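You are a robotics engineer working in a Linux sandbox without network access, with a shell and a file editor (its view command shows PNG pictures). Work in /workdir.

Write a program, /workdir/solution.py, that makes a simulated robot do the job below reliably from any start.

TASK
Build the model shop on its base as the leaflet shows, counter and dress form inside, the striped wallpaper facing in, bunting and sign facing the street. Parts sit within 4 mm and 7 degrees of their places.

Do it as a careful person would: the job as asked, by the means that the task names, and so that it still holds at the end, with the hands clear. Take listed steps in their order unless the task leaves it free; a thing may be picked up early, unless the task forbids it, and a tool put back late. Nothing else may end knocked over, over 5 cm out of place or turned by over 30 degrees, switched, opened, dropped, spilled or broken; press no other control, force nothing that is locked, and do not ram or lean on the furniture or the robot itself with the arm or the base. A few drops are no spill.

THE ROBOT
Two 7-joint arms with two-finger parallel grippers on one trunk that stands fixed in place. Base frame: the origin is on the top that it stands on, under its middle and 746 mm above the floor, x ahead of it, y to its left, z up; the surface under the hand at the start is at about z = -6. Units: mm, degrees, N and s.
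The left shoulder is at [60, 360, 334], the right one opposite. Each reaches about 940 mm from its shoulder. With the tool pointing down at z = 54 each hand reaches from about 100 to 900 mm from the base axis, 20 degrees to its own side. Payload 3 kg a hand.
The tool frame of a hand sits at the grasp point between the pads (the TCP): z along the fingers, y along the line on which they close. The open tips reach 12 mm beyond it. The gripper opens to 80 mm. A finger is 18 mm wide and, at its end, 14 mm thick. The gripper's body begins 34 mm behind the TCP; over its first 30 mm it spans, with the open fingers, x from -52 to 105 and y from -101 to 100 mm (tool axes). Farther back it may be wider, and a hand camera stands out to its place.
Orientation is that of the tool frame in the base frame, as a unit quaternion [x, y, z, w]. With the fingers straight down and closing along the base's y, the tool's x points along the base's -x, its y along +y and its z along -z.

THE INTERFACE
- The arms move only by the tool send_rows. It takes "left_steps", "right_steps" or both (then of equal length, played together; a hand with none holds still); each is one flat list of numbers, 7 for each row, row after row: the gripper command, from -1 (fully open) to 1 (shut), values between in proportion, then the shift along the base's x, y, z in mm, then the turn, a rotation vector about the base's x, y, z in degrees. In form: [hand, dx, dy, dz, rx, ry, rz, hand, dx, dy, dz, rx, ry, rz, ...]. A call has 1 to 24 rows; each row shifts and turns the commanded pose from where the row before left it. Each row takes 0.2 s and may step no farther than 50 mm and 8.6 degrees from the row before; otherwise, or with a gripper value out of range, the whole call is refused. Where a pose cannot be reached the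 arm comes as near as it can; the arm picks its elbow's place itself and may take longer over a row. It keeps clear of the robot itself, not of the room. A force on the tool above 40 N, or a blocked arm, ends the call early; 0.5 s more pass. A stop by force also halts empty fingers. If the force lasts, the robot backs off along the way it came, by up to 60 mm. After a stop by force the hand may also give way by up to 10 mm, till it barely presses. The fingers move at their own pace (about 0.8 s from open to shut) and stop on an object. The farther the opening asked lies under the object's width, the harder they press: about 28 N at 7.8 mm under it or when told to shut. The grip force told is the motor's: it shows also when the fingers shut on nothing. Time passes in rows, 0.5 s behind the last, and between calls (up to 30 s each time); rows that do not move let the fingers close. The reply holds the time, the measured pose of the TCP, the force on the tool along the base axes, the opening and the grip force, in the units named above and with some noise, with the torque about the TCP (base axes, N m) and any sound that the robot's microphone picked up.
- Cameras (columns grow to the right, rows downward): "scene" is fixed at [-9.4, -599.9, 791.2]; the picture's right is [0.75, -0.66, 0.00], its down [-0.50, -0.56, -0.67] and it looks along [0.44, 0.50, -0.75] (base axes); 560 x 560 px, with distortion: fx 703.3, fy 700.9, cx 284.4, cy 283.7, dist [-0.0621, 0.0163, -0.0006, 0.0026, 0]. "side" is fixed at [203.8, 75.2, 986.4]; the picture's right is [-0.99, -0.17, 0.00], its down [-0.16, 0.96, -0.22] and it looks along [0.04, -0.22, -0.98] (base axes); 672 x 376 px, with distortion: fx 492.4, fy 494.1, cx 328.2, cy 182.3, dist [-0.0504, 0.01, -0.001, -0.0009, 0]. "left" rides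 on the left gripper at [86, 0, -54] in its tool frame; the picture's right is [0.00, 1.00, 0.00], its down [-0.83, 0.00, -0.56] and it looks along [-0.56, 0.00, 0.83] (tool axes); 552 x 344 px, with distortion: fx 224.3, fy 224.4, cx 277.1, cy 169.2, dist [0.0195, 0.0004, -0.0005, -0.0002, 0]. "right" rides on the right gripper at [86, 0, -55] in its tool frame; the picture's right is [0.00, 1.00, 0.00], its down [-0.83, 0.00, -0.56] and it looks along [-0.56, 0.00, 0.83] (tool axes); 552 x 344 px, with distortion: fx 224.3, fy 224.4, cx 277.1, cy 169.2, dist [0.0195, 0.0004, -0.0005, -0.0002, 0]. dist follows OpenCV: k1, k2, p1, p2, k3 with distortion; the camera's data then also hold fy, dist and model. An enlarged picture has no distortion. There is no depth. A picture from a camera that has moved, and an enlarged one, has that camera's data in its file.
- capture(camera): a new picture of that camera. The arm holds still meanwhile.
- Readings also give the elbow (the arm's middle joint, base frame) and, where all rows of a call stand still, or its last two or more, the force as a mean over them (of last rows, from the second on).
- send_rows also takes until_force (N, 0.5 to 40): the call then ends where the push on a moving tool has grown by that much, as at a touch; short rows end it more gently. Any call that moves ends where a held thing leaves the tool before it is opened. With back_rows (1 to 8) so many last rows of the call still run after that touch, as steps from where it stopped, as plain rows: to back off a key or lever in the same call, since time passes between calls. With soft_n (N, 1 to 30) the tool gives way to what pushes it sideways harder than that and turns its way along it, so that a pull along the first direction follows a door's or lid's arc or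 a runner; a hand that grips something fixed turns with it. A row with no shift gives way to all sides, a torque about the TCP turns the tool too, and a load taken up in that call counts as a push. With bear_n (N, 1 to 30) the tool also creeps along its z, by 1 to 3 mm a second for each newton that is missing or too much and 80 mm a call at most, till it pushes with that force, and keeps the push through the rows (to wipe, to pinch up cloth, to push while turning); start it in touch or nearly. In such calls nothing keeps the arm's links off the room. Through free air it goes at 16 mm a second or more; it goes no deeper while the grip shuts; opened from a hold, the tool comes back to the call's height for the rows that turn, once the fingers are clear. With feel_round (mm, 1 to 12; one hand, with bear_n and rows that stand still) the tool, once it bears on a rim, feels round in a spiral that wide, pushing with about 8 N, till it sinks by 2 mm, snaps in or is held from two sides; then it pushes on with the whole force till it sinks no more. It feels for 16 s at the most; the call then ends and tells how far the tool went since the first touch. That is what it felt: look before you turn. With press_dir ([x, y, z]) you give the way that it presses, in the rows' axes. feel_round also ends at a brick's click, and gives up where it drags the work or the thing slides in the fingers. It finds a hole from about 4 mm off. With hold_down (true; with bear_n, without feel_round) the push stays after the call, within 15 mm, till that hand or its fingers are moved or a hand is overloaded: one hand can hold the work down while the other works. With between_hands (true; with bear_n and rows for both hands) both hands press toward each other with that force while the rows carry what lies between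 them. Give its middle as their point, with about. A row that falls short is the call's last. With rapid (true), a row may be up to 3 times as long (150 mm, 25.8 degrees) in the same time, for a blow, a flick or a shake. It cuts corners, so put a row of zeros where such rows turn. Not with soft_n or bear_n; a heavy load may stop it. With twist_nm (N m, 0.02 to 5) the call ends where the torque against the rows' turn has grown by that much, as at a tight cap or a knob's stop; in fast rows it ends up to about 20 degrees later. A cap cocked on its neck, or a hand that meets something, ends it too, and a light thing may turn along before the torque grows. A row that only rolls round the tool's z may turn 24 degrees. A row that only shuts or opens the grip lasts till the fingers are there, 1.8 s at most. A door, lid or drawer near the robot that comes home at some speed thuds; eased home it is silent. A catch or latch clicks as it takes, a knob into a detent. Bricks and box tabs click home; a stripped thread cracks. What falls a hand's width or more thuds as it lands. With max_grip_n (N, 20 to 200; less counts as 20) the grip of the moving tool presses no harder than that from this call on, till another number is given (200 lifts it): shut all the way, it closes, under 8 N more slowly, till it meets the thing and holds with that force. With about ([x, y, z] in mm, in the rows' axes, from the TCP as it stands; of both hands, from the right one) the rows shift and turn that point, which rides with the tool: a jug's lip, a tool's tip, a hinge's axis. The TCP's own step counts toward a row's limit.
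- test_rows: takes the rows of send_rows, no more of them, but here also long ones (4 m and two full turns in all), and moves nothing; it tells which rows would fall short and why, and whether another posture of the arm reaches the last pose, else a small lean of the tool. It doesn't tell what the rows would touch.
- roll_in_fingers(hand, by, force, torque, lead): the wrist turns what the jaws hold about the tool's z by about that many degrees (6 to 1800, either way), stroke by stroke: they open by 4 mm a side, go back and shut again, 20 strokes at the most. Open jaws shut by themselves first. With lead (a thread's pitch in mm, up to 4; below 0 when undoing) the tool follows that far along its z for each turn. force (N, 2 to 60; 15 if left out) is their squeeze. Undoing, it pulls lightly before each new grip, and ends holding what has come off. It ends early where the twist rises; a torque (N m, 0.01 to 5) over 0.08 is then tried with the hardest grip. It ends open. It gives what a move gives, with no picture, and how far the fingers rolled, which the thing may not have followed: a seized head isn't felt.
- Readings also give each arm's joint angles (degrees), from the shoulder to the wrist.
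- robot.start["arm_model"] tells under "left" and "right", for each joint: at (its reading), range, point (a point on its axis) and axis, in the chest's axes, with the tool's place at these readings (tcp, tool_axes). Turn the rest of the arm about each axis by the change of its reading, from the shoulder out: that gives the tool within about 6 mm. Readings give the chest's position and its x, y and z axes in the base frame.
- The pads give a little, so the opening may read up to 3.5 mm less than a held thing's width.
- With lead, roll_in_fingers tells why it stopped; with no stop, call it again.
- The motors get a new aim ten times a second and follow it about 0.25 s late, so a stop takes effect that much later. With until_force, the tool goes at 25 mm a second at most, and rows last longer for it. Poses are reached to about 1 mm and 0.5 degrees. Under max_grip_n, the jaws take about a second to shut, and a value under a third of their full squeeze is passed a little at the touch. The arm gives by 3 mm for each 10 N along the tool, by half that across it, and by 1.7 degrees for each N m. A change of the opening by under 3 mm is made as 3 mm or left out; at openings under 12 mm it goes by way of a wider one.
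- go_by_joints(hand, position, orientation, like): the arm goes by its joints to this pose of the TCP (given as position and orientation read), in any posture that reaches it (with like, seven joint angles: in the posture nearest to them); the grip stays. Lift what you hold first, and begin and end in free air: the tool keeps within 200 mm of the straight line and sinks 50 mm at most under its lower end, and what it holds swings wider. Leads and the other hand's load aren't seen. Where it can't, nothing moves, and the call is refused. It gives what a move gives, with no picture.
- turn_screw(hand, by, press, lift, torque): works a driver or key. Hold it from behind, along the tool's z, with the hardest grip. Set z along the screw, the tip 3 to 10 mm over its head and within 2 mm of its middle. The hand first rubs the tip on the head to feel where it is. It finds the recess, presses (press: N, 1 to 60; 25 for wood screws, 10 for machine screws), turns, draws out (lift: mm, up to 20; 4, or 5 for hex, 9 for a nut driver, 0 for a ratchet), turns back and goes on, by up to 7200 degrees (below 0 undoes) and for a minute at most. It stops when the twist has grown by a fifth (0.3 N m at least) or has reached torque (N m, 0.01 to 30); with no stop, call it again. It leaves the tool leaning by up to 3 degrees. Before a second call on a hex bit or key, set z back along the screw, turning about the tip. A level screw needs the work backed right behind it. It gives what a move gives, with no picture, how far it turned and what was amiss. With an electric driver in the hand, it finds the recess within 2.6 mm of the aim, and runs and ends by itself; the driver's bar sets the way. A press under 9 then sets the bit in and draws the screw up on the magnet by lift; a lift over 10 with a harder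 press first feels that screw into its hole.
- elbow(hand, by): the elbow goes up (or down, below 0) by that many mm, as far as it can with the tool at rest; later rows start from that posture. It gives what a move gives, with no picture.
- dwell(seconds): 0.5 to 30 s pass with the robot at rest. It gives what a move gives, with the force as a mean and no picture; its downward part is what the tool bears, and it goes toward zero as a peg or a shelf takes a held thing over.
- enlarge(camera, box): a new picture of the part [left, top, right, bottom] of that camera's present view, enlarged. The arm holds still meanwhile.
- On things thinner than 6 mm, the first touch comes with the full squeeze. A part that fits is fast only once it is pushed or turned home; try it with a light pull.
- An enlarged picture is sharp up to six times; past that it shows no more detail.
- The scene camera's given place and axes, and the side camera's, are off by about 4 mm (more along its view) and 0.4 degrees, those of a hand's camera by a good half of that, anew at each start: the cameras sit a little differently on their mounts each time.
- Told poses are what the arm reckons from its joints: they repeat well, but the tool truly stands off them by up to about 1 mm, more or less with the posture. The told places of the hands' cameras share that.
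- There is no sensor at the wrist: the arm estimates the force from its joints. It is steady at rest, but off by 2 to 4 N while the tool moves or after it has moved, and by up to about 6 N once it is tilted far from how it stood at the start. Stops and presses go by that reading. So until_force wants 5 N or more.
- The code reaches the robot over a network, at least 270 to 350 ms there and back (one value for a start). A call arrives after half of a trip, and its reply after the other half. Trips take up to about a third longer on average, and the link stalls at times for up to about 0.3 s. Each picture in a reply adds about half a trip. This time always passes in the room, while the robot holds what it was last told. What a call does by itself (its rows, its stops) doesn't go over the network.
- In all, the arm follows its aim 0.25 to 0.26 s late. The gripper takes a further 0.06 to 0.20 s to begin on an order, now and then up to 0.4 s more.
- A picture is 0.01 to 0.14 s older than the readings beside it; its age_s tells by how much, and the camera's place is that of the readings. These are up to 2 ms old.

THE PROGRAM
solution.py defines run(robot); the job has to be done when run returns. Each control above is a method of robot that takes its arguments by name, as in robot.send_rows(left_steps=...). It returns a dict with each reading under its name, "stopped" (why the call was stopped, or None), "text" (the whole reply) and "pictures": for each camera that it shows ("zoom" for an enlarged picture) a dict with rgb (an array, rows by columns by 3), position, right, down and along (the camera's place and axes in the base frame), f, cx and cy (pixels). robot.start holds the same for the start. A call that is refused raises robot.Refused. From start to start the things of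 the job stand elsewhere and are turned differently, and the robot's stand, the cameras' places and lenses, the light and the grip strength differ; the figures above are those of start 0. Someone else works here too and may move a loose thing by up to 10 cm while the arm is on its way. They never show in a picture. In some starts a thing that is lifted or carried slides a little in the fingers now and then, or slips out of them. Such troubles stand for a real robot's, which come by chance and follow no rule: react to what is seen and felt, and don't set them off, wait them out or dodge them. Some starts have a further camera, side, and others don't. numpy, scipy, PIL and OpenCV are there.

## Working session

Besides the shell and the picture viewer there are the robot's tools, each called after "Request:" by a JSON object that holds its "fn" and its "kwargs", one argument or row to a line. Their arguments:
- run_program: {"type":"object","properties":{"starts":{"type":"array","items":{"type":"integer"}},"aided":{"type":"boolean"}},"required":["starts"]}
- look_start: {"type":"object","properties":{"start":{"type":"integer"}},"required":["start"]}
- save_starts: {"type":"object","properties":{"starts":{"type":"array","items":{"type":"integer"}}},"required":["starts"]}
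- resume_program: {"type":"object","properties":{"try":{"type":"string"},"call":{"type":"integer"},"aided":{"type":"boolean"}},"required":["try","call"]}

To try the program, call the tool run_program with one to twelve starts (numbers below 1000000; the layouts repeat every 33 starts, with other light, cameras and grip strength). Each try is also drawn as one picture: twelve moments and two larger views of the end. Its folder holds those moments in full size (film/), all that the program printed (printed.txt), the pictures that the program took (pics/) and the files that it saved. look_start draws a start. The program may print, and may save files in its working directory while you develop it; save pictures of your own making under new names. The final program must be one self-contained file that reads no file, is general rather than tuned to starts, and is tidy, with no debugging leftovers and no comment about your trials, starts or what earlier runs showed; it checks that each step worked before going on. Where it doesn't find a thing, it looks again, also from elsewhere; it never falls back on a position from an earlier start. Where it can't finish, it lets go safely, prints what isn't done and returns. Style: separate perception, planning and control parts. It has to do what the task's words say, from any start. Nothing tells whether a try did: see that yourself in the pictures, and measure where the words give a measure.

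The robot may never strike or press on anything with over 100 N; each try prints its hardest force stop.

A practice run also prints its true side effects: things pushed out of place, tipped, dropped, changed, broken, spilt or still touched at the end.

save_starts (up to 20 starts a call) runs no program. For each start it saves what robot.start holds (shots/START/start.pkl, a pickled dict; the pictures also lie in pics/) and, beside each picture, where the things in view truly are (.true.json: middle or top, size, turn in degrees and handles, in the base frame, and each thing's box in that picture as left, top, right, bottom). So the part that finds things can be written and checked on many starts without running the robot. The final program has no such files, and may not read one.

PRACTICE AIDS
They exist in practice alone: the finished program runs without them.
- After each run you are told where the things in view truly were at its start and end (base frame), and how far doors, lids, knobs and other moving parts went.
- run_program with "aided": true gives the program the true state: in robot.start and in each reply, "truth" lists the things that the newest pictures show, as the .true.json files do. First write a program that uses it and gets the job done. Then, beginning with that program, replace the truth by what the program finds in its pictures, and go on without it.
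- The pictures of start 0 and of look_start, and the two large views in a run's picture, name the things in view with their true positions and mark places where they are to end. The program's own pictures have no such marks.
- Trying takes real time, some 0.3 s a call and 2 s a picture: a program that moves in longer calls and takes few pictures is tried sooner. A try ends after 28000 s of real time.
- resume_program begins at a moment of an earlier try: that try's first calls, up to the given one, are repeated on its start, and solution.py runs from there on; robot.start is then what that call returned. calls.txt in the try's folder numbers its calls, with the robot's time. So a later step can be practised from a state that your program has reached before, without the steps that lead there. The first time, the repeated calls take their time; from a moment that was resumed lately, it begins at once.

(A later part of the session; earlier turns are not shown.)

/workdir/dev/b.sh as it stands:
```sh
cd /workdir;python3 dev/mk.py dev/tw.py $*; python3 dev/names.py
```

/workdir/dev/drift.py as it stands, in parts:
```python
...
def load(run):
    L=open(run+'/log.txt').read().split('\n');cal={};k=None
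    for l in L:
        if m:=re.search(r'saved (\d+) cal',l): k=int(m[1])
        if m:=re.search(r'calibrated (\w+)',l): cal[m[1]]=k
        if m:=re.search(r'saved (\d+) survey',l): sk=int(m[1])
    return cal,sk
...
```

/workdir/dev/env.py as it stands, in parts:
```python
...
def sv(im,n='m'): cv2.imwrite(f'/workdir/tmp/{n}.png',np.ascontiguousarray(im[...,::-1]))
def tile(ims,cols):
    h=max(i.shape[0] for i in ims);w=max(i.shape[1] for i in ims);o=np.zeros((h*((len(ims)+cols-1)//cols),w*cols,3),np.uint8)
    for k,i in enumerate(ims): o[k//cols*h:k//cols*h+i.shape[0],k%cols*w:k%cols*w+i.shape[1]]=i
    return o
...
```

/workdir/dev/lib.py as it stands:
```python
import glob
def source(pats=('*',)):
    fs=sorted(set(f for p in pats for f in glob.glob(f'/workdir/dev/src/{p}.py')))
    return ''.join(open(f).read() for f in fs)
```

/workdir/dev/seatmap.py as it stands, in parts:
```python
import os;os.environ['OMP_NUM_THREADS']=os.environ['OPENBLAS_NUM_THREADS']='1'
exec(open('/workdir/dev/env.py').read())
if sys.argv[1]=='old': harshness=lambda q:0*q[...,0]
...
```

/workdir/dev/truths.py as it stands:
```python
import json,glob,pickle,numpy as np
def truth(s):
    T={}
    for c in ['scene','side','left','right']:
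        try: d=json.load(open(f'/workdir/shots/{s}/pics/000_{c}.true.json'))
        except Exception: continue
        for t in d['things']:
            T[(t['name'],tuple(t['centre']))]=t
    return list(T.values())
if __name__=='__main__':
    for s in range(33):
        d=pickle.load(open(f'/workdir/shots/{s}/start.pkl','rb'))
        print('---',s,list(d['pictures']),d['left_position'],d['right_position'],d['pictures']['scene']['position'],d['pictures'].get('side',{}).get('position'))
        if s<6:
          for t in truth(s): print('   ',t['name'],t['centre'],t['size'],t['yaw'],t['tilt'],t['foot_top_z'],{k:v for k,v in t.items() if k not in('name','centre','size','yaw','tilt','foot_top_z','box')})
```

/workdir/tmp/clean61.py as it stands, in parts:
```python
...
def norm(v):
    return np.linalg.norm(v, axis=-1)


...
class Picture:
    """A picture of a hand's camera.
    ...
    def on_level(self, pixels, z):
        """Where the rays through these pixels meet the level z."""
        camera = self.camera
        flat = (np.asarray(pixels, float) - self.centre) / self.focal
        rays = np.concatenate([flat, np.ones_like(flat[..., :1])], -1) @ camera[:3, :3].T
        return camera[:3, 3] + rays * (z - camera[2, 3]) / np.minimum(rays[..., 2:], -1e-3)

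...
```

Request:
{"fn": "run_program", "kwargs": {
  "starts": [140,146,149,154,156,163]
}}

```text
start 140: the program ran to its end; ended at 1252 s after 715 calls; force stops 0; side effects: none; picture: runs/061_start140/film.png
truly, at the start (base frame, mm): shop base middle [274.0, -200.0, 2.0], turned -74.0 degrees; shop counter middle [435.0, -382.0, 11.0], turned 21.0 degrees; dress form stand middle [441.0, -43.0, 17.0], turned -64.0 degrees; dress form middle [295.0, -361.0, 12.0], turned -70.0 degrees; long shop wall middle [317.0, 29.0, 39.0], turned -88.0 degrees; short shop wall middle [185.0, 69.0, 39.0], turned -88.0 degrees; short shop wall middle [232.0, -17.0, 39.0], turned -88.0 degrees; gate panel middle [229.0, 65.0, 39.0], turned -88.0 degrees; window panel middle [274.0, 28.0, 39.0], turned -88.0 degrees; shop roof middle [438.0, -240.0, 4.0], turned 100.0 degrees; shop sign middle [142.0, 58.0, 17.0], turned -88.0 degrees; chimney middle [377.0, -424.0, 11.0], turned -8.0 degrees; rose pot middle [374.0, -365.0, 10.0], turned 141.0 degrees; rose pot middle [125.0, -184.0, 10.0], turned 109.0 degrees; street lamp middle [145.0, -20.0, 42.0], turned -88.0 degrees; shop leaflet middle [584.0, -224.0, 118.0], turned -89.0 degrees
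truly, at the end (base frame, mm): shop base middle [274.0, -149.0, 2.0], turned 168.0 degrees; shop counter middle [297.0, -179.0, 16.0], turned 168.0 degrees; dress form stand middle [244.0, -163.0, 21.0], turned -73.0 degrees; dress form middle [244.0, -163.0, 45.0], turned -110.0 degrees; long shop wall middle [265.0, -193.0, 39.0], turned 168.0 degrees; short shop wall middle [339.0, -184.0, 39.0], turned 78.0 degrees; short shop wall middle [201.0, -156.0, 39.0], turned -102.0 degrees; gate panel middle [320.0, -155.0, 39.0], turned 168.0 degrees; window panel middle [248.0, -140.0, 39.0], turned 168.0 degrees; shop roof middle [269.0, -170.0, 81.0], turned 169.0 degrees; shop sign middle [284.0, -157.0, 97.0], turned 168.0 degrees; chimney middle [215.0, -169.0, 96.0], turned 78.0 degrees; rose pot middle [355.0, -130.0, 15.0], turned 158.0 degrees; rose pot middle [298.0, -118.0, 15.0], turned -119.0 degrees; street lamp middle [207.0, -98.0, 42.0], turned -11.0 degrees; spacer strip middle [177.0, -738.0, 7.0], turned 0.0 degrees

start 146: the program ran to its end; ended at 4008 s after 2242 calls; force stops 0; side effects: none; picture: runs/061_start146/film.png
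truly, at the start (base frame, mm): shop base middle [334.0, -286.0, -3.0], turned -88.0 degrees; shop counter middle [271.0, -447.0, 6.0], turned 165.0 degrees; dress form stand middle [136.0, -225.0, 11.0], turned -159.0 degrees; dress form middle [302.0, -133.0, 6.0], turned -17.0 degrees; long shop wall middle [475.0, -10.0, 34.0], turned -94.0 degrees; short shop wall middle [346.0, 44.0, 34.0], turned -94.0 degrees; short shop wall middle [383.0, -47.0, 34.0], turned -94.0 degrees; gate panel middle [390.0, 36.0, 34.0], turned -94.0 degrees; window panel middle [431.0, -7.0, 34.0], turned -94.0 degrees; shop roof middle [478.0, -306.0, -1.0], turned -62.0 degrees; shop sign middle [302.0, 38.0, 11.0], turned -94.0 degrees; rose pot middle [504.0, -491.0, 5.0], turned -13.0 degrees; rose pot middle [187.0, -400.0, 5.0], turned 121.0 degrees; street lamp middle [296.0, -40.0, 37.0], turned -94.0 degrees; shop leaflet middle [664.0, -215.0, 114.0], turned -83.0 degrees; book cover middle [358.0, -648.0, 4.0], turned -86.0 degrees
truly, at the end (base frame, mm): shop base middle [366.0, -300.0, -3.0], turned -161.0 degrees; shop counter middle [402.0, -314.0, 10.0], turned 19.0 degrees; dress form stand middle [346.0, -328.0, 16.0], turned -154.0 degrees; dress form middle [346.0, -328.0, 40.0], turned -25.0 degrees; long shop wall middle [381.0, -344.0, 34.0], turned -161.0 degrees; short shop wall middle [440.0, -297.0, 34.0], turned 109.0 degrees; short shop wall middle [305.0, -343.0, 34.0], turned -71.0 degrees; gate panel middle [409.0, -282.0, 34.0], turned -161.0 degrees; window panel middle [339.0, -306.0, 34.0], turned -161.0 degrees; shop roof middle [373.0, -321.0, 76.0], turned -161.0 degrees; shop sign middle [379.0, -302.0, 93.0], turned -161.0 degrees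; chimney middle [325.0, -347.0, 92.0], turned -161.0 degrees; rose pot middle [515.0, -550.0, -1.0], turned 26.0 degrees; rose pot middle [426.0, -242.0, 10.0], turned -147.0 degrees; street lamp middle [282.0, -290.0, 37.0], turned 33.0 degrees; spacer strip middle [261.0, -758.0, 2.0], turned 4.0 degrees
Not done, since the middle pot is not where it was. Not seated: middle pot.

start 149: the program ran to its end; ended at 1375 s after 797 calls; force stops 0; side effects: none; picture: runs/061_start149/film.png
truly, at the start (base frame, mm): shop base middle [270.0, -328.0, 3.0], turned -99.0 degrees; shop counter middle [402.0, -362.0, 12.0], turned -131.0 degrees; dress form stand middle [175.0, -26.0, 18.0], turned 69.0 degrees; dress form middle [162.0, -512.0, 13.0], turned -17.0 degrees; long shop wall middle [413.0, -39.0, 40.0], turned -85.0 degrees; short shop wall middle [278.0, -6.0, 40.0], turned -85.0 degrees; short shop wall middle [329.0, -90.0, 40.0], turned -85.0 degrees; gate panel middle [323.0, -8.0, 40.0], turned -85.0 degrees; window panel middle [370.0, -43.0, 40.0], turned -85.0 degrees; shop roof middle [458.0, -241.0, 5.0], turned -179.0 degrees; shop sign middle [235.0, -20.0, 18.0], turned -85.0 degrees; chimney middle [452.0, -464.0, 12.0], turned -152.0 degrees; rose pot middle [395.0, -512.0, 11.0], turned 28.0 degrees; rose pot middle [182.0, -321.0, 11.0], turned 81.0 degrees; street lamp middle [242.0, -98.0, 43.0], turned -85.0 degrees; book page middle [346.0, -656.0, 10.0], turned -95.0 degrees
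truly, at the end (base frame, mm): shop base middle [346.0, -279.0, 3.0], turned -158.0 degrees; shop counter middle [382.0, -291.0, 17.0], turned -158.0 degrees; dress form stand middle [328.0, -307.0, 23.0], turned 131.0 degrees; dress form middle [328.0, -307.0, 46.0], turned 73.0 degrees; long shop wall middle [363.0, -321.0, 40.0], turned -158.0 degrees; short shop wall middle [420.0, -271.0, 40.0], turned 112.0 degrees; short shop wall middle [288.0, -326.0, 40.0], turned -68.0 degrees; gate panel middle [388.0, -258.0, 40.0], turned -158.0 degrees; window panel middle [319.0, -286.0, 40.0], turned -158.0 degrees; shop roof middle [355.0, -299.0, 82.0], turned -158.0 degrees; shop sign middle [360.0, -280.0, 99.0], turned -158.0 degrees; chimney middle [309.0, -328.0, 98.0], turned -158.0 degrees; rose pot middle [348.0, -239.0, 16.0], turned 4.0 degrees; rose pot middle [402.0, -217.0, 16.0], turned 170.0 degrees; street lamp middle [261.0, -273.0, 43.0], turned -23.0 degrees; book cover middle [265.0, -648.0, 10.0], turned -95.0 degrees

start 154: the program ran to its end; ended at 1285 s after 758 calls; force stops 0; side effects: none; picture: runs/061_start154/film.png
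truly, at the start (base frame, mm): shop base middle [310.0, -141.0, 3.0], turned -97.0 degrees; shop counter middle [206.0, -102.0, 11.0], turned -32.0 degrees; dress form stand middle [216.0, 45.0, 17.0], turned 150.0 degrees; dress form middle [356.0, -285.0, 12.0], turned -157.0 degrees; long shop wall middle [465.0, 105.0, 39.0], turned -95.0 degrees; short shop wall middle [343.0, 159.0, 39.0], turned -95.0 degrees; short shop wall middle [377.0, 71.0, 39.0], turned -95.0 degrees; gate panel middle [384.0, 150.0, 39.0], turned -95.0 degrees; window panel middle [423.0, 109.0, 39.0], turned -95.0 degrees; shop roof middle [488.0, -141.0, 5.0], turned -84.0 degrees; shop sign middle [299.0, 154.0, 17.0], turned -95.0 degrees; chimney middle [302.0, -321.0, 12.0], turned -117.0 degrees; rose pot middle [190.0, -156.0, 11.0], turned -133.0 degrees; rose pot middle [418.0, -140.0, 11.0], turned 74.0 degrees; street lamp middle [292.0, 79.0, 41.0], turned -95.0 degrees; shop leaflet middle [637.0, -143.0, 123.0], turned -86.0 degrees
truly, at the end (base frame, mm): shop base middle [310.0, -66.0, 3.0], turned 175.0 degrees; shop counter middle [336.0, -93.0, 16.0], turned -6.0 degrees; dress form stand middle [282.0, -83.0, 22.0], turned 151.0 degrees; dress form middle [282.0, -83.0, 44.0], turned 139.0 degrees; long shop wall middle [306.0, -111.0, 39.0], turned 175.0 degrees; short shop wall middle [376.0, -93.0, 38.0], turned 85.0 degrees; short shop wall middle [240.0, -81.0, 38.0], turned -95.0 degrees; gate panel middle [355.0, -67.0, 38.0], turned 175.0 degrees; window panel middle [284.0, -61.0, 38.0], turned 175.0 degrees; shop roof middle [308.0, -87.0, 79.0], turned 175.0 degrees; shop sign middle [321.0, -73.0, 95.0], turned 175.0 degrees; chimney middle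 [256.0, -92.0, 94.0], turned -95.0 degrees; rose pot middle [386.0, -39.0, 15.0], turned 23.0 degrees; rose pot middle [330.0, -34.0, 15.0], turned -66.0 degrees; street lamp middle [240.0, -24.0, 41.0], turned 174.0 degrees; spacer strip middle [222.0, -708.0, 8.0], turned 2.0 degrees

start 156: the program ran to its end; ended at 1262 s after 755 calls; force stops 0; side effects: none; picture: runs/061_start156/film.png
truly, at the start (base frame, mm): shop base middle [301.0, -247.0, 6.0], turned -89.0 degrees; shop counter middle [73.0, -219.0, 15.0], turned -146.0 degrees; dress form stand middle [485.0, -210.0, 21.0], turned 161.0 degrees; dress form middle [329.0, -404.0, 16.0], turned -125.0 degrees; long shop wall middle [458.0, 30.0, 45.0], turned -75.0 degrees; short shop wall middle [311.0, 38.0, 45.0], turned -75.0 degrees; short shop wall middle [381.0, -39.0, 45.0], turned -75.0 degrees; gate panel middle [357.0, 45.0, 45.0], turned -75.0 degrees; window panel middle [413.0, 18.0, 45.0], turned -75.0 degrees; shop roof middle [467.0, -327.0, 8.0], turned 44.0 degrees; shop sign middle [269.0, 16.0, 21.0], turned -75.0 degrees; chimney middle [147.0, -494.0, 16.0], turned 146.0 degrees; rose pot middle [191.0, -168.0, 15.0], turned 65.0 degrees; rose pot middle [150.0, -450.0, 15.0], turned 163.0 degrees; street lamp middle [291.0, -64.0, 48.0], turned -75.0 degrees; shop leaflet middle [667.0, -277.0, 122.0], turned -90.0 degrees
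truly, at the end (base frame, mm): shop base middle [351.0, -247.0, 6.0], turned -148.0 degrees; shop counter middle [392.0, -253.0, 20.0], turned -148.0 degrees; dress form stand middle [338.0, -280.0, 27.0], turned 99.0 degrees; dress form middle [338.0, -280.0, 52.0], turned -131.0 degrees; long shop wall middle [377.0, -288.0, 45.0], turned -147.0 degrees; short shop wall middle [427.0, -226.0, 45.0], turned 123.0 degrees; short shop wall middle [300.0, -307.0, 45.0], turned -58.0 degrees; gate panel middle [391.0, -218.0, 45.0], turned -147.0 degrees; window panel middle [324.0, -260.0, 45.0], turned -147.0 degrees; shop roof middle [363.0, -267.0, 90.0], turned -148.0 degrees; shop sign middle [365.0, -246.0, 107.0], turned -148.0 degrees; chimney middle [320.0, -306.0, 107.0], turned -147.0 degrees; rose pot middle [347.0, -206.0, 20.0], turned 114.0 degrees; rose pot middle [399.0, -172.0, 20.0], turned -34.0 degrees; street lamp middle [262.0, -257.0, 48.0], turned 47.0 degrees; spacer strip middle [195.0, -713.0, 11.0], turned 0.0 degrees

start 163: the program ran to its end; ended at 1080 s after 651 calls; force stops 0; side effects: none; picture: runs/061_start163/film.png
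truly, at the start (base frame, mm): shop base middle [283.0, -195.0, 6.0], turned -103.0 degrees; shop counter middle [126.0, -58.0, 15.0], turned 55.0 degrees; dress form stand middle [426.0, -313.0, 21.0], turned 117.0 degrees; dress form middle [166.0, -253.0, 15.0], turned -80.0 degrees; long shop wall middle [372.0, 47.0, 45.0], turned -107.0 degrees; short shop wall middle [252.0, 133.0, 45.0], turned -107.0 degrees; short shop wall middle [269.0, 30.0, 45.0], turned -107.0 degrees; gate panel middle [295.0, 114.0, 45.0], turned -107.0 degrees; window panel middle [328.0, 61.0, 45.0], turned -107.0 degrees; shop roof middle [459.0, -217.0, 8.0], turned -3.0 degrees; shop sign middle [204.0, 137.0, 21.0], turned -107.0 degrees; chimney middle [184.0, -328.0, 15.0], turned 14.0 degrees; rose pot middle [423.0, -364.0, 14.0], turned -90.0 degrees; rose pot middle [352.0, -342.0, 14.0], turned -8.0 degrees; street lamp middle [180.0, 57.0, 48.0], turned -107.0 degrees; book page middle [349.0, -551.0, 13.0], turned -94.0 degrees
truly, at the end (base frame, mm): shop base middle [333.0, -172.0, 6.0], turned -161.0 degrees; shop counter middle [371.0, -188.0, 20.0], turned 18.0 degrees; dress form stand middle [312.0, -201.0, 26.0], turned 134.0 degrees; dress form middle [312.0, -202.0, 51.0], turned -45.0 degrees; long shop wall middle [350.0, -221.0, 45.0], turned -161.0 degrees; short shop wall middle [413.0, -170.0, 45.0], turned 109.0 degrees; short shop wall middle [269.0, -218.0, 45.0], turned -72.0 degrees; gate panel middle [380.0, -153.0, 45.0], turned -161.0 degrees; window panel middle [305.0, -178.0, 45.0], turned -161.0 degrees; shop roof middle [341.0, -194.0, 90.0], turned -161.0 degrees; shop sign middle [347.0, -174.0, 107.0], turned -161.0 degrees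; chimney middle [290.0, -223.0, 107.0], turned 19.0 degrees; rose pot middle [339.0, -131.0, 19.0], turned -56.0 degrees; rose pot middle [398.0, -111.0, 19.0], turned 74.0 degrees; street lamp middle [244.0, -161.0, 48.0], turned 153.0 degrees; book back board middle [291.0, -738.0, 21.0], turned -94.0 degrees
```

View /workdir/runs/061_start146/film.png

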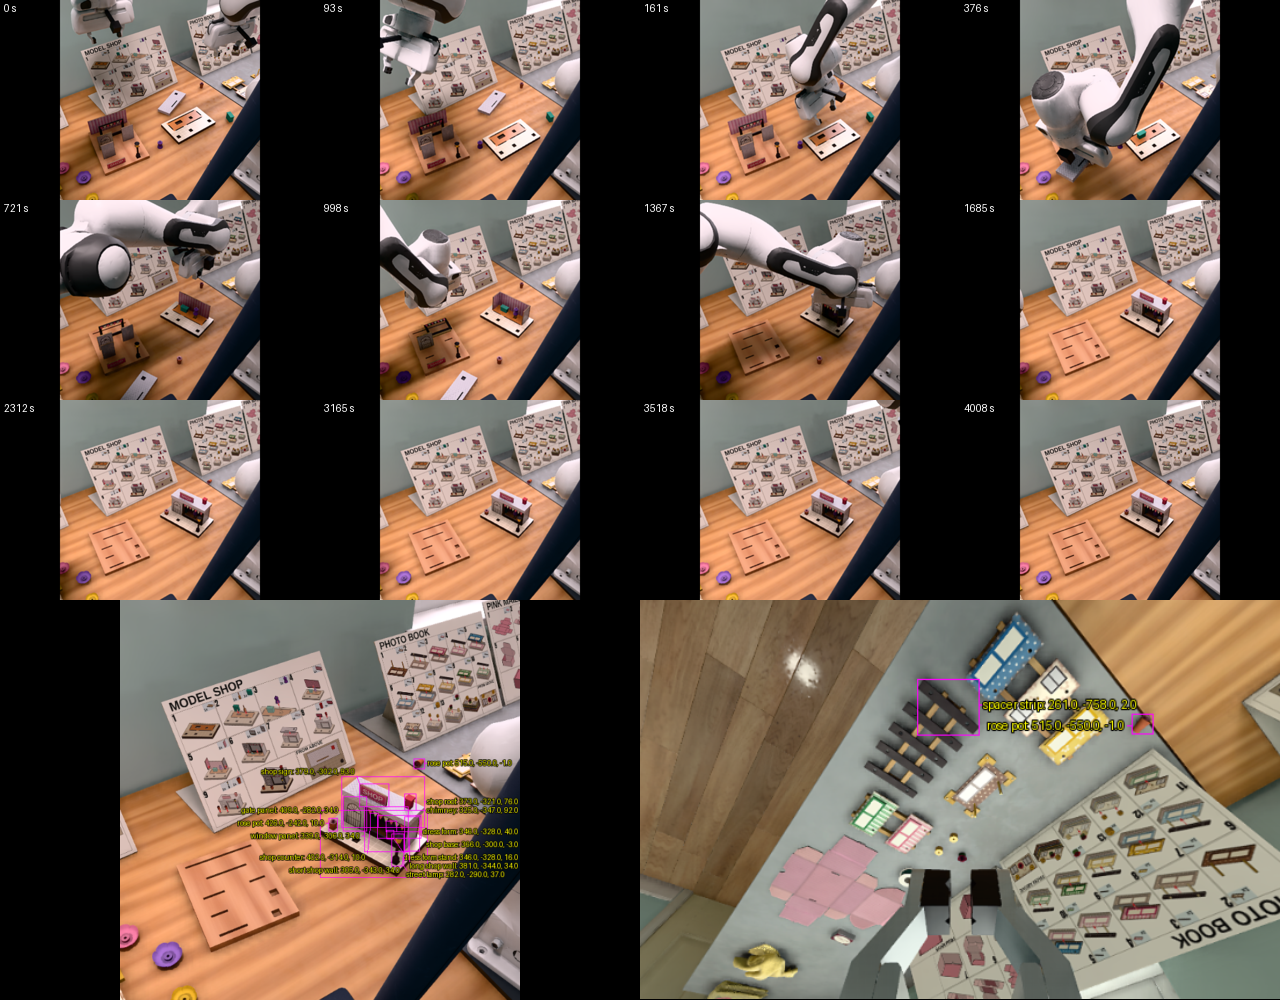

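```bash
cd /workdir; bash dev/b.sh; ls runs/061_start146/pics | wc -l; cat dev/src/34_find.py
```

```text
2546

# =============================================================================
# Perception: finding things
# =============================================================================

FAINT_EDGE = 0.01
OUTLINE_POINTS = 48
BATCH = 30000
ON_LEVEL, ANY_WAY = np.array([1, 1, 0, 0, 0, 1]), np.ones(6)
ARM_ERROR = (0.5, 0.5, 0.5, 0, 0, 0)
PRINT_CONTRAST = 0.04
# How far, in radians about x, y and z, a part may lean from a stance: on a corner, or on one of its edges.
LEAN_SPREADS = [(0.15, 0.15, 0), (0.6, 0.6, 0), (0.6, 0, 0), (0, 0.6, 0)]
SPHERE = np.array([(np.sqrt(1 - z * z) * np.cos(2.4 * k), np.sqrt(1 - z * z) * np.sin(2.4 * k), z)
                   for k, z in enumerate(np.linspace(-1, 1, 300))], np.float32)


def stitched(tiles):
    """One picture from enlarged parts of the same view."""
    focal = tiles[0].focal
    low = np.min([-tile.centre * focal / tile.focal for tile in tiles], 0)
    high = np.max([(tile.size - tile.centre) * focal / tile.focal for tile in tiles], 0)
    whole = copy.copy(tiles[0])
    whole.centre, whole.size = -low, (high - low).astype(int)
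    rays = np.float32((np.stack(np.meshgrid(*map(np.arange, whole.size)), -1) - whole.centre) / focal)
    total = weight = 1e-6
    for tile in tiles:
        pixels = rays * np.float32(tile.focal) + np.float32(tile.centre)
        share = np.clip(np.minimum(pixels + 1, np.float32(tile.size) - pixels), 0, 30).prod(-1)[..., None]
        total, weight = total + share * tile.sample(tile.rgb, pixels), weight + share
    whole.rgb = np.round(total / weight).astype(np.uint8)
    return whole


def best_first(sightings):
    return sorted(sightings, key=first, reverse=True)


def ranking(scores, places):
    """Indices from the best score down, with a handicap for each better one at nearly the same place."""
    cells = np.floor(places / 25) @ (1e6, 1e3, 1)
    order = np.lexsort((-scores, cells))
    rivals = np.arange(len(order)) - np.searchsorted(cells[order], cells[order])
    return order[np.argsort(0.03 * np.log1p(rivals) - scores[order])]


@cache
def outline(shape, direction):
    """Short pieces of the edges that are seen from one of the SPHERE's directions: their starts, then their ends."""
    edges = edges_facing(shape, 500 * SPHERE[direction])
    spread = np.cumsum(norm(np.cross(edges.along, SPHERE[direction])))
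    edges = edges[np.searchsorted(spread, (np.arange(OUTLINE_POINTS) + 0.5) * spread[-1] / OUTLINE_POINTS)]
    return np.float32(np.r_[edges.points, edges.points + edges.along])


class Evidence:
    """The edges in a picture of a level, apart from those that known blocks hide or explain.

    Each pixel holds the cosine and sine of twice its edge's direction, by the edge's clearness, so that
    clutter without a common direction sums to nothing.
    """

    def __init__(self, picture, level, known):
        self.picture, self.camera, self.blurred = picture, picture.camera, {}
        self.density = picture.focal / norm(picture.on_level(picture.size / 2, level) - self.camera[:3, 3])
        edges = sum((down - 1j * right) ** 2 for down, right in picture.slopes()) / 3
        slope = np.sqrt(np.abs(edges)) + 1e-6
        ridge = np.maximum(slope - cv2.GaussianBlur(slope, (0, 0), 3.0), 0) ** 2
        edges *= ridge / (cv2.dilate(ridge, np.ones((3, 3))) + FAINT_EDGE ** 2) / slope ** 2
        ticks = [np.linspace(2, end - 3, int(end / self.density / 2.5)) for end in picture.size]
        coarse, hiders = np.dstack(np.meshgrid(*ticks)), picture.robot + known
        hidden = [hiders.hide(self.camera[:3, 3], row, 1) for row in picture.on_level(coarse, level)]
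        self.open = cv2.resize(1 - np.float32(hidden), tuple(picture.size))
        self.edges = np.dstack([edges.real, edges.imag]).astype(np.float32) * self.open[..., None]

    def field(self, blur):
        """The edges, spread by that many mm, and as a third channel how much the lack of one counts."""
        if blur not in self.blurred:
            self.blurred, spread = {}, max(blur * self.density, 1.0)
            edges = cv2.GaussianBlur(self.edges, (0, 0), spread) * np.float32(np.hypot(1.2, spread))
            edges *= (self.open / np.maximum(norm(edges), 1))[..., None]
            self.blurred[blur] = np.dstack([edges, np.maximum(self.open, 0.25)])
        return self.blurred[blur]

    def votes(self, thing, poses, blur):
        """For each pose, how much of the thing's outline lies on edges, and how much of it is in view."""
        seen = np.float32(inverse(self.camera) @ poses)
        turns, origins = seen[:, :3, :3], seen[:, None, :3, 3]
        eyes = -(origins @ turns)[:, 0] - thing.box().poses[0, :3, 3]
        directions, index = np.unique((np.float32(eyes) @ SPHERE.T).argmax(1), return_inverse=True)
        pieces = np.array([outline(thing.shape, k) for k in directions])
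        points = np.float32(pieces * thing.scale)[index] @ turns.transpose(0, 2, 1) + origins
        starts, ends = np.split((points[..., 0] + 1j * points[..., 1]) / np.maximum(points[..., 2], 1), 2, axis=1)
        pixels = np.complex64(starts * self.picture.focal + complex(*self.picture.centre))
        along = (ends - starts) ** 2
        found = cv2.remap(self.field(blur), pixels.real, pixels.imag, cv2.INTER_NEAREST)
        agree = (found[..., 0] * along.real + found[..., 1] * along.imag) / (np.abs(along) + 1e-12)
        return agree.mean(1), found[..., 2].mean(1)

    def colours(self, points):
        """The sum of the colours at each row of points, as far as they are in view."""
        pixels = self.picture.project(points)
        shown = self.picture.inside(pixels) * self.picture.sample(self.open, pixels)
        return (self.picture.sample(self.picture.rgb, pixels) * shown[..., None]).sum(1)


@cache
def stances(shape):
    """The turns at which a shape can rest on a level; upright first."""
    points = shape.rings.reshape(-1, 3) - (shape.top + shape.bottom) / 2 * UP
    found = [np.eye(4)]
    for axis in np.eye(3)[:1 if shape.round else 2]:
        tilts = [pose(0, 0, 0, *axis * angle) for angle in range(190 if shape.round else 360)]
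        heights = np.array([-apply(tilt, points)[:, 2].min() for tilt in tilts])
        found += [tilts[k] for k in range(8, len(tilts) - 8) if heights[k] <= heights[k - 8:k + 9].min()]
    return np.array(found)


def settled(shape, T):
    """The pose, taken to a stance if it is near one; a round shape is spun so that its x is level."""
    down = T[:3, :3] @ max(stances(shape)[:, 2, :3], key=lambda up: up @ T[2, :3])
    middle, tilt = pose(*apply(T, (shape.top + shape.bottom) / 2 * UP)), angle_between(down, UP)
    if np.radians(tilt) * max(shape.top, *shape.half) < 3:
        T = middle @ pose(0, 0, 0, *unit(np.cross(down, UP)) * tilt) @ inverse(middle) @ T
    return T @ pose(rz=np.degrees(np.arctan2(-T[2, 0], T[2, 1])) * shape.round)


def print_contrast(part, picture, blockers):
    """The side of a panel that a picture shows, and how strongly pink and pale take turns along it; None if unseen."""
    eye = picture.camera[:3, 3]
    facing = unit(eye - part.middle) @ part.pose[:3, 1]
    along = np.arange(6 - part.shape.half[0], part.shape.half[0] - 6, 0.5)
    heights = part.shape.top - np.arange(4) - (4 if part.shape.top > WALL_HEIGHT else 10)
    points = apply(part.pose, part.scale * np.array([[(x, 2 * np.sign(facing), z) for x in along] for z in heights]))
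    pixels = picture.project(points)
    shown = (picture.inside(pixels) & ~(picture.robot + blockers).hide(eye, points, 1)).all(0)
    if abs(facing) < 0.35 or shown.mean() < 0.4:
        return None
    light = picture.sample(picture.smooth_light(), pixels).mean(0)[shown] + 0.01
    redness = np.log(light[:, 0] / light[:, 1])
    return np.sign(facing), np.median(np.abs(redness - ndimage.gaussian_filter1d(redness, 12)))


class Finder:
    """Finds things in a set of pictures."""

    def __init__(self, world, pictures):
        self.world, self.pictures, self.random = world, pictures, np.random.default_rng(0)

    def strewn(self, thing, turns, area, count, tips=0):
        """Batches of poses of a thing at rest in an area (two opposite corners), at one of the turns and any heading.

        In every other batch it leans on what it barely overlaps, and does not lie on it. It gets so many random
        tips, of which it keeps those that bring it lower.
        """
        random, middle = self.random, thing.box().poses[0]
        rim = thing.shape.rings.reshape(-1, 3) * thing.scale - middle[:3, 3]
        relief, probes = self.world.relief(thing), random.dirichlet(np.full(len(rim), 2 / len(rim)), 30) @ rim

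        def heights(turns, places, overlap):
            points = probes @ turns.swapaxes(1, 2)
            depths = -(turns[:, 2] @ rim.T).min(1)
            clear = np.maximum(points[..., 2] + depths[:, None] - 2 * thing.box().halves.min(), 0)
            rests = np.sort(at_cells(relief, points[..., :2] + places[:, None]) - clear)
            return depths + np.maximum(rests[:, -overlap], self.world.table)

        for overlap in np.resize((1, 5), count // BATCH):
            poses, places = turns[random.integers(len(turns), size=BATCH)], random.uniform(*area, (BATCH, 2))
            turned = Rotation.from_rotvec(random.uniform(0, 2 * np.pi, (BATCH, 1)) * UP).as_matrix() @ poses[:, :3, :3]
            high = heights(turned, places, overlap)
            for _ in range(tips):
                tipped = Rotation.from_rotvec(random.normal(0, (0.15, 0.15, 0), (BATCH, 3))).as_matrix() @ turned
                lower = (trial := heights(tipped, places, overlap)) < high
                turned[lower], high[lower] = tipped[lower], trial[lower]
            poses[:, :3] = np.dstack([turned, np.c_[places, high]])
            yield poses @ inverse(middle)

    def likeness(self, thing, poses, evidence, blur):
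        """How well the pictures bear out each pose of a thing, with the largest of its riders."""
        riders = sorted(self.world.riders(thing), key=lambda part: -part.shape.half[0])[:3]
        votes = np.zeros((2, len(poses)))
        for member in [thing, *riders]:
            own = poses if member is thing else poses @ self.world.offset(member, thing)
            for view in evidence:
                near = np.flatnonzero(view.picture.inside(view.picture.project(own[:, :3, 3]), -300))
                for start in range(0, len(near), 4000):
                    chunk = near[start:start + 4000]
                    votes[:, chunk] += view.votes(member, own[chunk], blur)
        return votes[0] / (votes[1] + 0.3 * (1 + len(riders)))

    def possible(self, thing, poses, evidence):
        """Which poses show the thing's hue and keep out of the other things; a board may have shoved parts aside."""
        world, box = self.world, thing.box()
        others = world.others(thing) if isinstance(thing, Part) else world.boards(thing)
        panels = blocks(part for part in world.parts if part.shape.flat and part not in (thing, *world.riders(thing)))
        fits = (tool_gap(others, box, poses) > -10) & (panels.distances((poses @ box.poses)[:, :3, 3]) > 0.5).all(1)
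        if thing.shape.hue is not None:
            heights = np.linspace(0.15, 0.85, 6)[:, None] * thing.shape.top * thing.scale
            colours = sum(view.colours(poses[:, None, :3, 3] + heights * poses[:, None, :3, 2]) for view in evidence)
            hue, saturation, _ = cv2.cvtColor(np.float32([colours]), cv2.COLOR_RGB2HSV)[0].T
            fits &= (np.abs(wrap(hue - thing.shape.hue)) < 40) & (saturation > 0.25)
        return fits

    def climb(self, thing, batches, evidence, blur, freedom):
        """The likeliest poses near the given ones that differ from each other, with their likeness; the best first."""
        middle, size = thing.box().poses[0], norm(thing.box().halves[0])
        poses, scores = np.empty((0, 4, 4)), []
        for batch in batches:
            poses, scores = np.r_[poses, batch], np.r_[scores, self.likeness(thing, batch, evidence, blur)]
            order = ranking(scores, (poses @ middle)[:, :3, 3])[:10000]
            poses, scores = poses[order], scores[order]
        if not len(poses) or not len(poses := poses[self.possible(thing, poses, evidence)]):
            return []
        for count, blur in zip(np.geomspace(1500, 100, 15).astype(int), np.geomspace(blur, 1, 3).repeat(5)):
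            trials = np.repeat([poses[:count] @ middle], 10, 0)
            nudges = self.random.normal(0, 0.7 * blur, (9, trials.shape[1], 6)) * freedom
            turns = Rotation.from_rotvec(nudges[..., 3:].reshape(-1, 3) / size).as_matrix()
            trials[1:, :, :3, :3] = turns.reshape(9, -1, 3, 3) @ trials[1:, :, :3, :3]
            trials[1:, :, :3, 3] += nudges[..., :3]
            trials = trials @ inverse(middle)
            scores = self.likeness(thing, trials.reshape(-1, 4, 4), evidence, blur).reshape(10, -1)
            order = ranking(scores.max(0), (trials[0] @ middle)[:, :3, 3])
            poses, scores = trials[scores.argmax(0)[order], order], scores.max(0)[order]
        marks = np.c_[poses[:, :3, 3], size * poses[:, :3, 2], size * poses[:, :3, 0] * bool(thing.shape.holes)]
        distinct = []
        for k in np.flatnonzero(self.possible(thing, poses, evidence)):
            if all(norm(marks[k] - marks[other]) > 10 for other in distinct):
                distinct.append(k)
        return list(zip(scores[distinct], poses[distinct]))

    def fitted(self, thing, T, freedom):
        """(share of its edges that are met, less where most are hidden; pose) of a thing fitted from the pose T."""
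        world = self.world.imagined()
        twin = world.things[thing.name]
        world.move(twin, T)
        blockers, middle = world.blockers(twin), pose(*twin.middle)
        fit = fit_pose(twin, self.pictures, freedom * (3, 3, 3, 6, 6, 6), blockers, (3, 2, 1.2, 1.2), middle)
        fit.met = [met for picture in self.pictures
                   for met in fit_pose(copy.copy(twin), [picture], ARM_ERROR, blockers, (1.5, 0.7), middle).met]
        in_view = sum(map(len, fit.met)) / (sum(len(visible_edges(twin, picture)) for picture in self.pictures) + 1)
        return fit.share * (1 if thing.shape.holes else min(in_view / 0.6, 1)), twin.pose

    def sightings(self, thing, batches, freedom=ANY_WAY, guesses=()):
        """(merit, pose) of where a thing may be, near the poses in the batches or at the guesses; the best first."""
        world, blur = self.world, np.clip(norm(thing.box().halves[0]) / 14, 2, 6)
        known = blocks(part for part in world.parts
                       if part is not thing and not part.shape.holes and part not in world.riders(thing))
        if world.mapped:
            known += world.backdrop
        evidence = [Evidence(picture, world.table, known) for picture in self.pictures]
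        likeliest, found = self.climb(thing, batches if evidence else [], evidence, blur, freedom)[:8], []
        for likeness, T in likeliest + [(0, T) for T in guesses]:
            share, T = self.fitted(thing, T, freedom)
            found.append((share + max(likeness, *self.likeness(thing, T[None], evidence, 1.0)) / 2, T))
        return best_first(found)

    def upright(self, thing, area):
        """Sightings of a thing that stands on its foot."""
        return self.sightings(thing, self.strewn(thing, stances(thing.shape)[:1], area, 150000), ON_LEVEL)

    def anyhow(self, thing, area, count, guesses=()):
        """Sightings of a thing that may stand, lie, lean or stick in one of its holes; count sets the effort."""
        HOOK({60000: "close", 270000: "wide", 810000: "all"}[count], self, self.pictures, thing, area)  #DBG
        if not isinstance(thing, Part):
            return self.upright(thing, area)
        level = stances(thing.shape)
        thickness = np.ptp(level[:, 2, :3] @ thing.shape.rings.reshape(-1, 3).T, axis=1)
        lying = level[thickness < thickness.min() + 1]
        leaning = level[self.random.integers(len(level), size=20000)]
        tilts = self.random.normal(0, self.random.choice(LEAN_SPREADS, len(leaning)))
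        leaning[:, :3, :3] = Rotation.from_rotvec(tilts).as_matrix() @ leaning[:, :3, :3]
        found = best_first(self.sightings(thing, self.strewn(thing, level, area, count), ON_LEVEL)
                           + self.sightings(thing, self.strewn(thing, lying, area, count, tips=8))
                           + self.sightings(thing, self.strewn(thing, leaning, area, 2 * count)))
        guesses = [*guesses, *(goal.pose(goal.turns[0]) for goal in self.world.sockets(thing))]
        end_for_end = pose(z=(thing.shape.top + TAB * thing.shape.flat) * thing.scale, rx=180)
        seeds = [*guesses, *(T @ turn for _, T in found[:5] for turn in (np.eye(4), end_for_end))]
        return best_first(found + self.sightings(thing, [np.repeat([T], 20, 0) for T in seeds], guesses=guesses))
```

Request:
{"fn": "run_program", "kwargs": {
  "starts": [146],
  "aided": true
}}

```text
start 146: the program ran to its end; ended at 1569 s after 928 calls; force stops 0; side effects: none; picture: runs/062_start146/film.png
truly, at the start (base frame, mm): shop base middle [334.0, -286.0, -3.0], turned -88.0 degrees; shop counter middle [271.0, -447.0, 6.0], turned 165.0 degrees; dress form stand middle [136.0, -225.0, 11.0], turned -159.0 degrees; dress form middle [302.0, -133.0, 6.0], turned -17.0 degrees; long shop wall middle [475.0, -10.0, 34.0], turned -94.0 degrees; short shop wall middle [346.0, 44.0, 34.0], turned -94.0 degrees; short shop wall middle [383.0, -47.0, 34.0], turned -94.0 degrees; gate panel middle [390.0, 36.0, 34.0], turned -94.0 degrees; window panel middle [431.0, -7.0, 34.0], turned -94.0 degrees; shop roof middle [478.0, -306.0, -1.0], turned -62.0 degrees; shop sign middle [302.0, 38.0, 11.0], turned -94.0 degrees; rose pot middle [504.0, -491.0,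 5.0], turned -13.0 degrees; rose pot middle [187.0, -400.0, 5.0], turned 121.0 degrees; street lamp middle [296.0, -40.0, 37.0], turned -94.0 degrees; shop leaflet middle [664.0, -215.0, 114.0], turned -83.0 degrees; book cover middle [358.0, -648.0, 4.0], turned -86.0 degrees
truly, at the end (base frame, mm): shop base middle [384.0, -286.0, -3.0], turned -176.0 degrees; shop counter middle [415.0, -309.0, 10.0], turned -176.0 degrees; dress form stand middle [358.0, -308.0, 16.0], turned -107.0 degrees; dress form middle [358.0, -308.0, 40.0], turned -111.0 degrees; long shop wall middle [388.0, -332.0, 34.0], turned -176.0 degrees; short shop wall middle [457.0, -302.0, 34.0], turned 95.0 degrees; short shop wall middle [315.0, -313.0, 34.0], turned -86.0 degrees; gate panel middle [431.0, -280.0, 34.0], turned -176.0 degrees; window panel middle [356.0, -285.0, 34.0], turned -175.0 degrees; shop roof middle [385.0, -308.0, 76.0], turned -176.0 degrees; shop sign middle [396.0, -292.0, 93.0], turned -176.0 degrees; chimney middle [332.0, -322.0, 92.0], turned -85.0 degrees; rose pot middle [399.0, -250.0, 10.0], turned 58.0 degrees; rose pot middle [457.0, -245.0, 10.0], turned 31.0 degrees; street lamp middle [305.0, -255.0, 37.0], turned 5.0 degrees; spacer strip middle [261.0, -758.0, 2.0], turned 4.0 degrees
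BAD [] 0
```

```bash
cd /workdir && ls runs/061_start146/pics | sed -n '1,12p'; f=$(ls runs/061_start146/pics/*zoom.json | sed -n 400p); echo $f; cat $f | tr -d ' \n' | cut -c1-600; echo; cat dev/env.py; cat dev/src/30_picture.py | sed -n 1,45p; python3 dev/lg.py '062_*' | cut -c1-200
```

```text
000_left.json
000_left.png
000_right.json
000_right.png
000_scene.json
000_scene.png
000_side.json
000_side.png
006_zoom.json
006_zoom.png
007_zoom.json
007_zoom.png
runs/061_start146/pics/1473_zoom.json
{"position":[506.4,-256.1,209.2],"right":[0.0471,-0.9989,-0.0048],"down":[-0.8256,-0.0416,0.5627],"along":[-0.5622,-0.0225,-0.8267],"f":874.7,"cx":282.0,"cy":168.2,"age_s":0.103}

import sys,time,pickle,glob,os;sys.path.insert(0,'/workdir/dev')
from lib import source
from truths import truth
exec(source());exec(open('/workdir/dev/tw.py').read())
HOOK=lambda *a:None
np.set_printoptions(suppress=True,linewidth=150,precision=2)
if os.path.exists("/workdir/tmp/m.png"): os.remove("/workdir/tmp/m.png")
def sv(im,n='m'): cv2.imwrite(f'/workdir/tmp/{n}.png',np.ascontiguousarray(im[...,::-1]))
def tile(ims,cols):
    h=max(i.shape[0] for i in ims);w=max(i.shape[1] for i in ims);o=np.zeros((h*((len(ims)+cols-1)//cols),w*cols,3),np.uint8)
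    for k,i in enumerate(ims): o[k//cols*h:k//cols*h+i.shape[0],k%cols*w:k%cols*w+i.shape[1]]=i
    return o
def plan_view(W,extra=(),k=.75):
    im=np.full((int(1200*k),int(750*k),3),255,np.uint8);uv=lambda P:np.int32(np.c_[P[:,0],450-P[:,1]]*k)
    m=cv2.resize(np.uint8(W.room.T[::-1]<=0),(int(700*k),int(1200*k)),interpolation=0)>0;im[:,:m.shape[1]][m]=(225,225,225)
    def bx(B,c,t=1):
        for i in range(len(B.poses)): cv2.polylines(im,[cv2.convexHull(uv(B[i:i+1].corners()))],True,c,t)
    bx(W.backdrop.moved(pose(26)),(200,120,0));bx(W.strays,(255,0,0));bx(COLUMNS,(0,0,0));bx(blocks(W.things.values()),(0,0,255))
    for e in extra: bx(e,(0,160,0))
    for t in W.parts:
        if t.loose: cv2.putText(im,t.name[:5],tuple(map(int,uv(t.middle[None])[0]+(8,0))),0,.35,(160,0,160))
    return im[int(130*k):int(1120*k)]
def last(run,kind=None):
    for f in sorted(glob.glob(f'/workdir/runs/{run}/look*.pkl'),key=lambda f:-int(f.split('look')[1][:-4])):
        r=look(f)
        if kind in(None,r[3]['kind']): LOG['truth']=r[3]['truth'];return r
# =============================================================================
# Perception: pictures
# =============================================================================

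class Picture:
    """A picture of a hand's camera.

    mount: the camera's error on the hand, which calibration fills in.
    tool: the pose of that hand; robot: blocks for the parts of the robot that may stand in the view.
    """

    def __init__(self, data, mount):
        self.mount, self.tool, self.robot = mount, None, None
        self.rgb = np.asarray(data["rgb"], np.uint8)
        self.focal, self.centre = data["f"], np.array([data["cx"], data["cy"]])
        self.size = np.array(self.rgb.shape[1::-1])
        self.told = np.eye(4)
        self.told[:3, :3] = Rotation.from_matrix(np.c_[data["right"], data["down"], data["along"]]).as_matrix()
        self.told[:3, 3] = data["position"]

    @property
    def camera(self):
        return self.told @ pose(*self.mount)

    @cached_property
    def light(self):
        """Linear in the light that fell, so that blurred edges lie where they should."""
        return (self.rgb.astype(np.float32) / 255) ** 2.2

    def smooth_light(self):
        return cv2.GaussianBlur(self.light, (0, 0), 1.0)

    def slopes(self):
        """For each colour, by what share the light grows from row to row and from column to column."""
        return (np.gradient(np.log(colour + 0.02)) for colour in cv2.split(self.smooth_light()))

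    def pixels(self, seen):
        """Pixels of points that are given in the camera's frame."""
        return self.centre + self.focal * seen[..., :2] / np.maximum(seen[..., 2:], 1.0)

    def project(self, points):
        return self.pixels(apply(inverse(self.camera), points))

    def inside(self, pixels, border=0.0):
        return ((pixels > border) & (pixels < self.size - 1 - border)).all(-1)
# 062_start146
 CAL (0,4,-4 t0) c3 E:left 0.98 t0
380 left pot left 7.2 L30 to None: ^407 DROP434 <left pot LOST> w7 c8 E:left 1.01 t84
544 dress form left 1.4 L0 to stand: ^558 DROP561 <dress form LOST> w9 c10 E:dres 0.97 t91
616 rescue dress form left 7.7 19.5 [ 0. 7. -9.]: ^655
659 handover dress form right 7.2:
1197 lamp left 1 L0.0: ^1213 <goon 9.53> <goon 1.32> p1
1245 rescue left pot left 7.9 18.3 [ 0. 7. -1.]: ^1276
1280 handover left pot right 8.8: REF REF REF REF <FAR [521. 135. 374.]> <FAR [411. 360. 414.]>
1367 left pot left 3.3 L30.0: [181_lef 0.76/121 (-1,2,-2 t0)] ^1390 p-0
1480 middle pot left 4.4 L30.0: [200_mid 0.84/125 (-3,1,-2 t0)] ^1503 p-1
```

```bash
cd /workdir && cat > dev/raw.py <<'E'
# raw.py RUN t0 t1 [list|n n n]: pictures of an unlogged run
exec(open('/workdir/dev/env.py').read())
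import json
run=glob.glob('/workdir/runs/'+sys.argv[1]+'*')[0];t0,t1=map(float,sys.argv[2:4]);ims=[];prev=None
for l in open(run+'/calls.txt'):
    n,t,_,k=l.split()[:4]
    if k=='enlarge' and t0<=float(t)<=t1:
        f=f'{run}/pics/{int(n):03d}_zoom';d=json.load(open(f+'.json'))
        if len(sys.argv)==4:
            if prev is None or norm(np.subtract(d['position'],prev))>3:
                d['rgb']=np.zeros((344,552,3));p=Picture(d,np.zeros(6));print(f"\n{n} t{float(t):.0f}",np.round(d['position']).astype(int),'->',p.on_level(p.size/2,0)[:2].round().astype(int),end=' ')
            else: print('+',end='')
            prev=d['position']
        elif n in sys.argv[4:]:
            im=cv2.imread(f+'.png')[::-1,::-1,::-1].copy();cv2.putText(im,f'{n} t{t}',(4,14),0,.5,(255,0,255),1,cv2.LINE_AA);ims.append(im)
if ims: sv(tile(ims,3 if len(ims)>4 or len(ims)==3 else 2))
E
python3 dev/raw.py 061_start146 1370 1800
```

```text
822 t1370 [ 283 -363  246] -> [ 385 -310] +
831 t1386 [310 121 112] -> [300  29] +Traceback (most recent call last):
  File "/workdir/dev/raw.py", line 8, in <module>
    f=f'{run}/pics/{int(n):03d}_zoom';d=json.load(open(f+'.json'))
                                                  ~~~~^^^^^^^^^^^
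FileNotFoundError: [Errno 2] No such file or directory: '/workdir/runs/061_start146/pics/836_zoom.json'
```

```bash
cd /workdir && python3 - <<'E'
s=open('dev/raw.py').read()
s=s.replace("for l in open(run+'/calls.txt'):","F=iter(sorted(glob.glob(run+'/pics/*_zoom.json'),key=lambda f:int(f.split('/')[-1].split('_')[0])))\nfor l in open(run+'/calls.txt'):")
s=s.replace("    if k=='enlarge' and t0","    if k=='enlarge': f=next(F)[:-5]\n    if k=='enlarge' and t0").replace("f=f'{run}/pics/{int(n):03d}_zoom';","")
open('dev/raw.py','w').write(s)
E
grep -c enlarge runs/061_start146/calls.txt; ls runs/061_start146/pics/*zoom.json | wc -l; python3 dev/raw.py 061_start146 1370 1850
```

```text
1269
1269

822 t1370 [ 222 -236  144] -> [ 344 -337] +
831 t1386 [ 223 -236  258] -> [ 351 -288] +
836 t1396 [ 306 -177  154] -> [ 202 -149] 
838 t1398 [ 306 -176   60] -> [ 200 -149] 
840 t1401 [ 306 -176   21] -> [ 172 -141] 
846 t1411 [ 397 -146  154] -> [  737 -1182] +
852 t1421 [ 395 -147   43] -> [ 474 -383] +
859 t1432 [ 395 -147  155] -> [ 346 -338] +
867 t1446 [ 496 -548  232] -> [ 504 -487] 
869 t1449 [ 496 -547  139] -> [ 504 -485] 
871 t1452 [ 496 -548   99] -> [ 504 -482] 
879 t1465 [ 477 -369  315] -> [ 435 -381] +++++
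886 t1471 [ 451 -490  336] -> [ 416 -540] +++++
894 t1478 [ 528 -632  361] -> [ 551 -590] +++++
901 t1500 [ 464 -453  242] -> [ 456 -616] 
904 t1505 [ 321 -615  200] -> [ 458 -620] 
906 t1509 [ 462 -778  241] -> [ 459 -611] 
908 t1520 [ 431 -455  201] -> [ 425 -594] 
910 t1524 [ 290 -590  201] -> [ 424 -590] 
912 t1528 [ 430 -725  201] -> [ 424 -591] 
914 t1539 [ 456 -496  200] -> [ 401 -616] 
916 t1544 [ 264 -617  200] -> [ 401 -622] 
918 t1548 [ 455 -740  200] -> [ 395 -617] 
920 t1560 [ 469 -468  251] -> [ 462 -642] 
923 t1565 [ 327 -630  210] -> [ 466 -631] 
925 t1570 [ 513 -680  240] -> [ 457 -624] 
929 t1585 [260  32 428] -> [ 474 -360] +++++++++++++++
947 t1597 [ 289 -208  428] -> [ 502 -599] +++++++++++++++
966 t1613 [ 340 -370  430] -> [ 555 -761] +++++++++++++++
983 t1623 [ 229 -630  430] -> [  300 -1074] +++++++++++++++
1001 t1665 [436 405 197] -> [380 289] 
1003 t1669 [309 287 227] -> [383 284] 
1006 t1674 [434 165 197] -> [375 286] 
1009 t1686 [443 318 195] -> [388 203] 
1011 t1689 [253 200 195] -> [388 196] 
1013 t1693 [390  66 195] -> [383 201] 
1016 t1704 [232 148 242] -> [233 145] 
1018 t1707 [162 150 232] -> [234 145] 
1021 t1713 [308 -19 154] -> [231 157] 
1025 t1726 [ 420 -543  189] -> [ 408 -673] 
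1027 t1730 [ 278 -677  190] -> [ 408 -677] 
1029 t1734 [ 418 -812  190] -> [ 411 -683] 
1031 t1744 [ 433 -388  316] -> [ 355 -407] +++++++
1040 t1750 [ 454 -511  336] -> [ 409 -609] +++++
1048 t1759 [ 626 -518  315] -> [ 640 -439] +++++
1056 t1784 [ 351 -486  195] -> [ 398 -608] 
1058 t1789 [ 301 -708  194] -> [ 393 -618] 
1060 t1792 [ 495 -705  194] -> [ 400 -613] 
1063 t1804 [ 366 -519  196] -> [ 453 -617] 
1065 t1808 [ 360 -714  196] -> [ 457 -621] 
1067 t1811 [ 508 -667  227] -> [ 454 -619] 
1069 t1822 [ 379 -465  201] -> [ 424 -595] 
1071 t1826 [ 329 -687  201] -> [ 427 -594] 
1074 t1831 [ 491 -616  232] -> [ 427 -589] 
1076 t1843 [ 391 -509  194] -> [ 438 -632] 
1078 t1847 [ 341 -730  194] -> [ 435 -639] 
```

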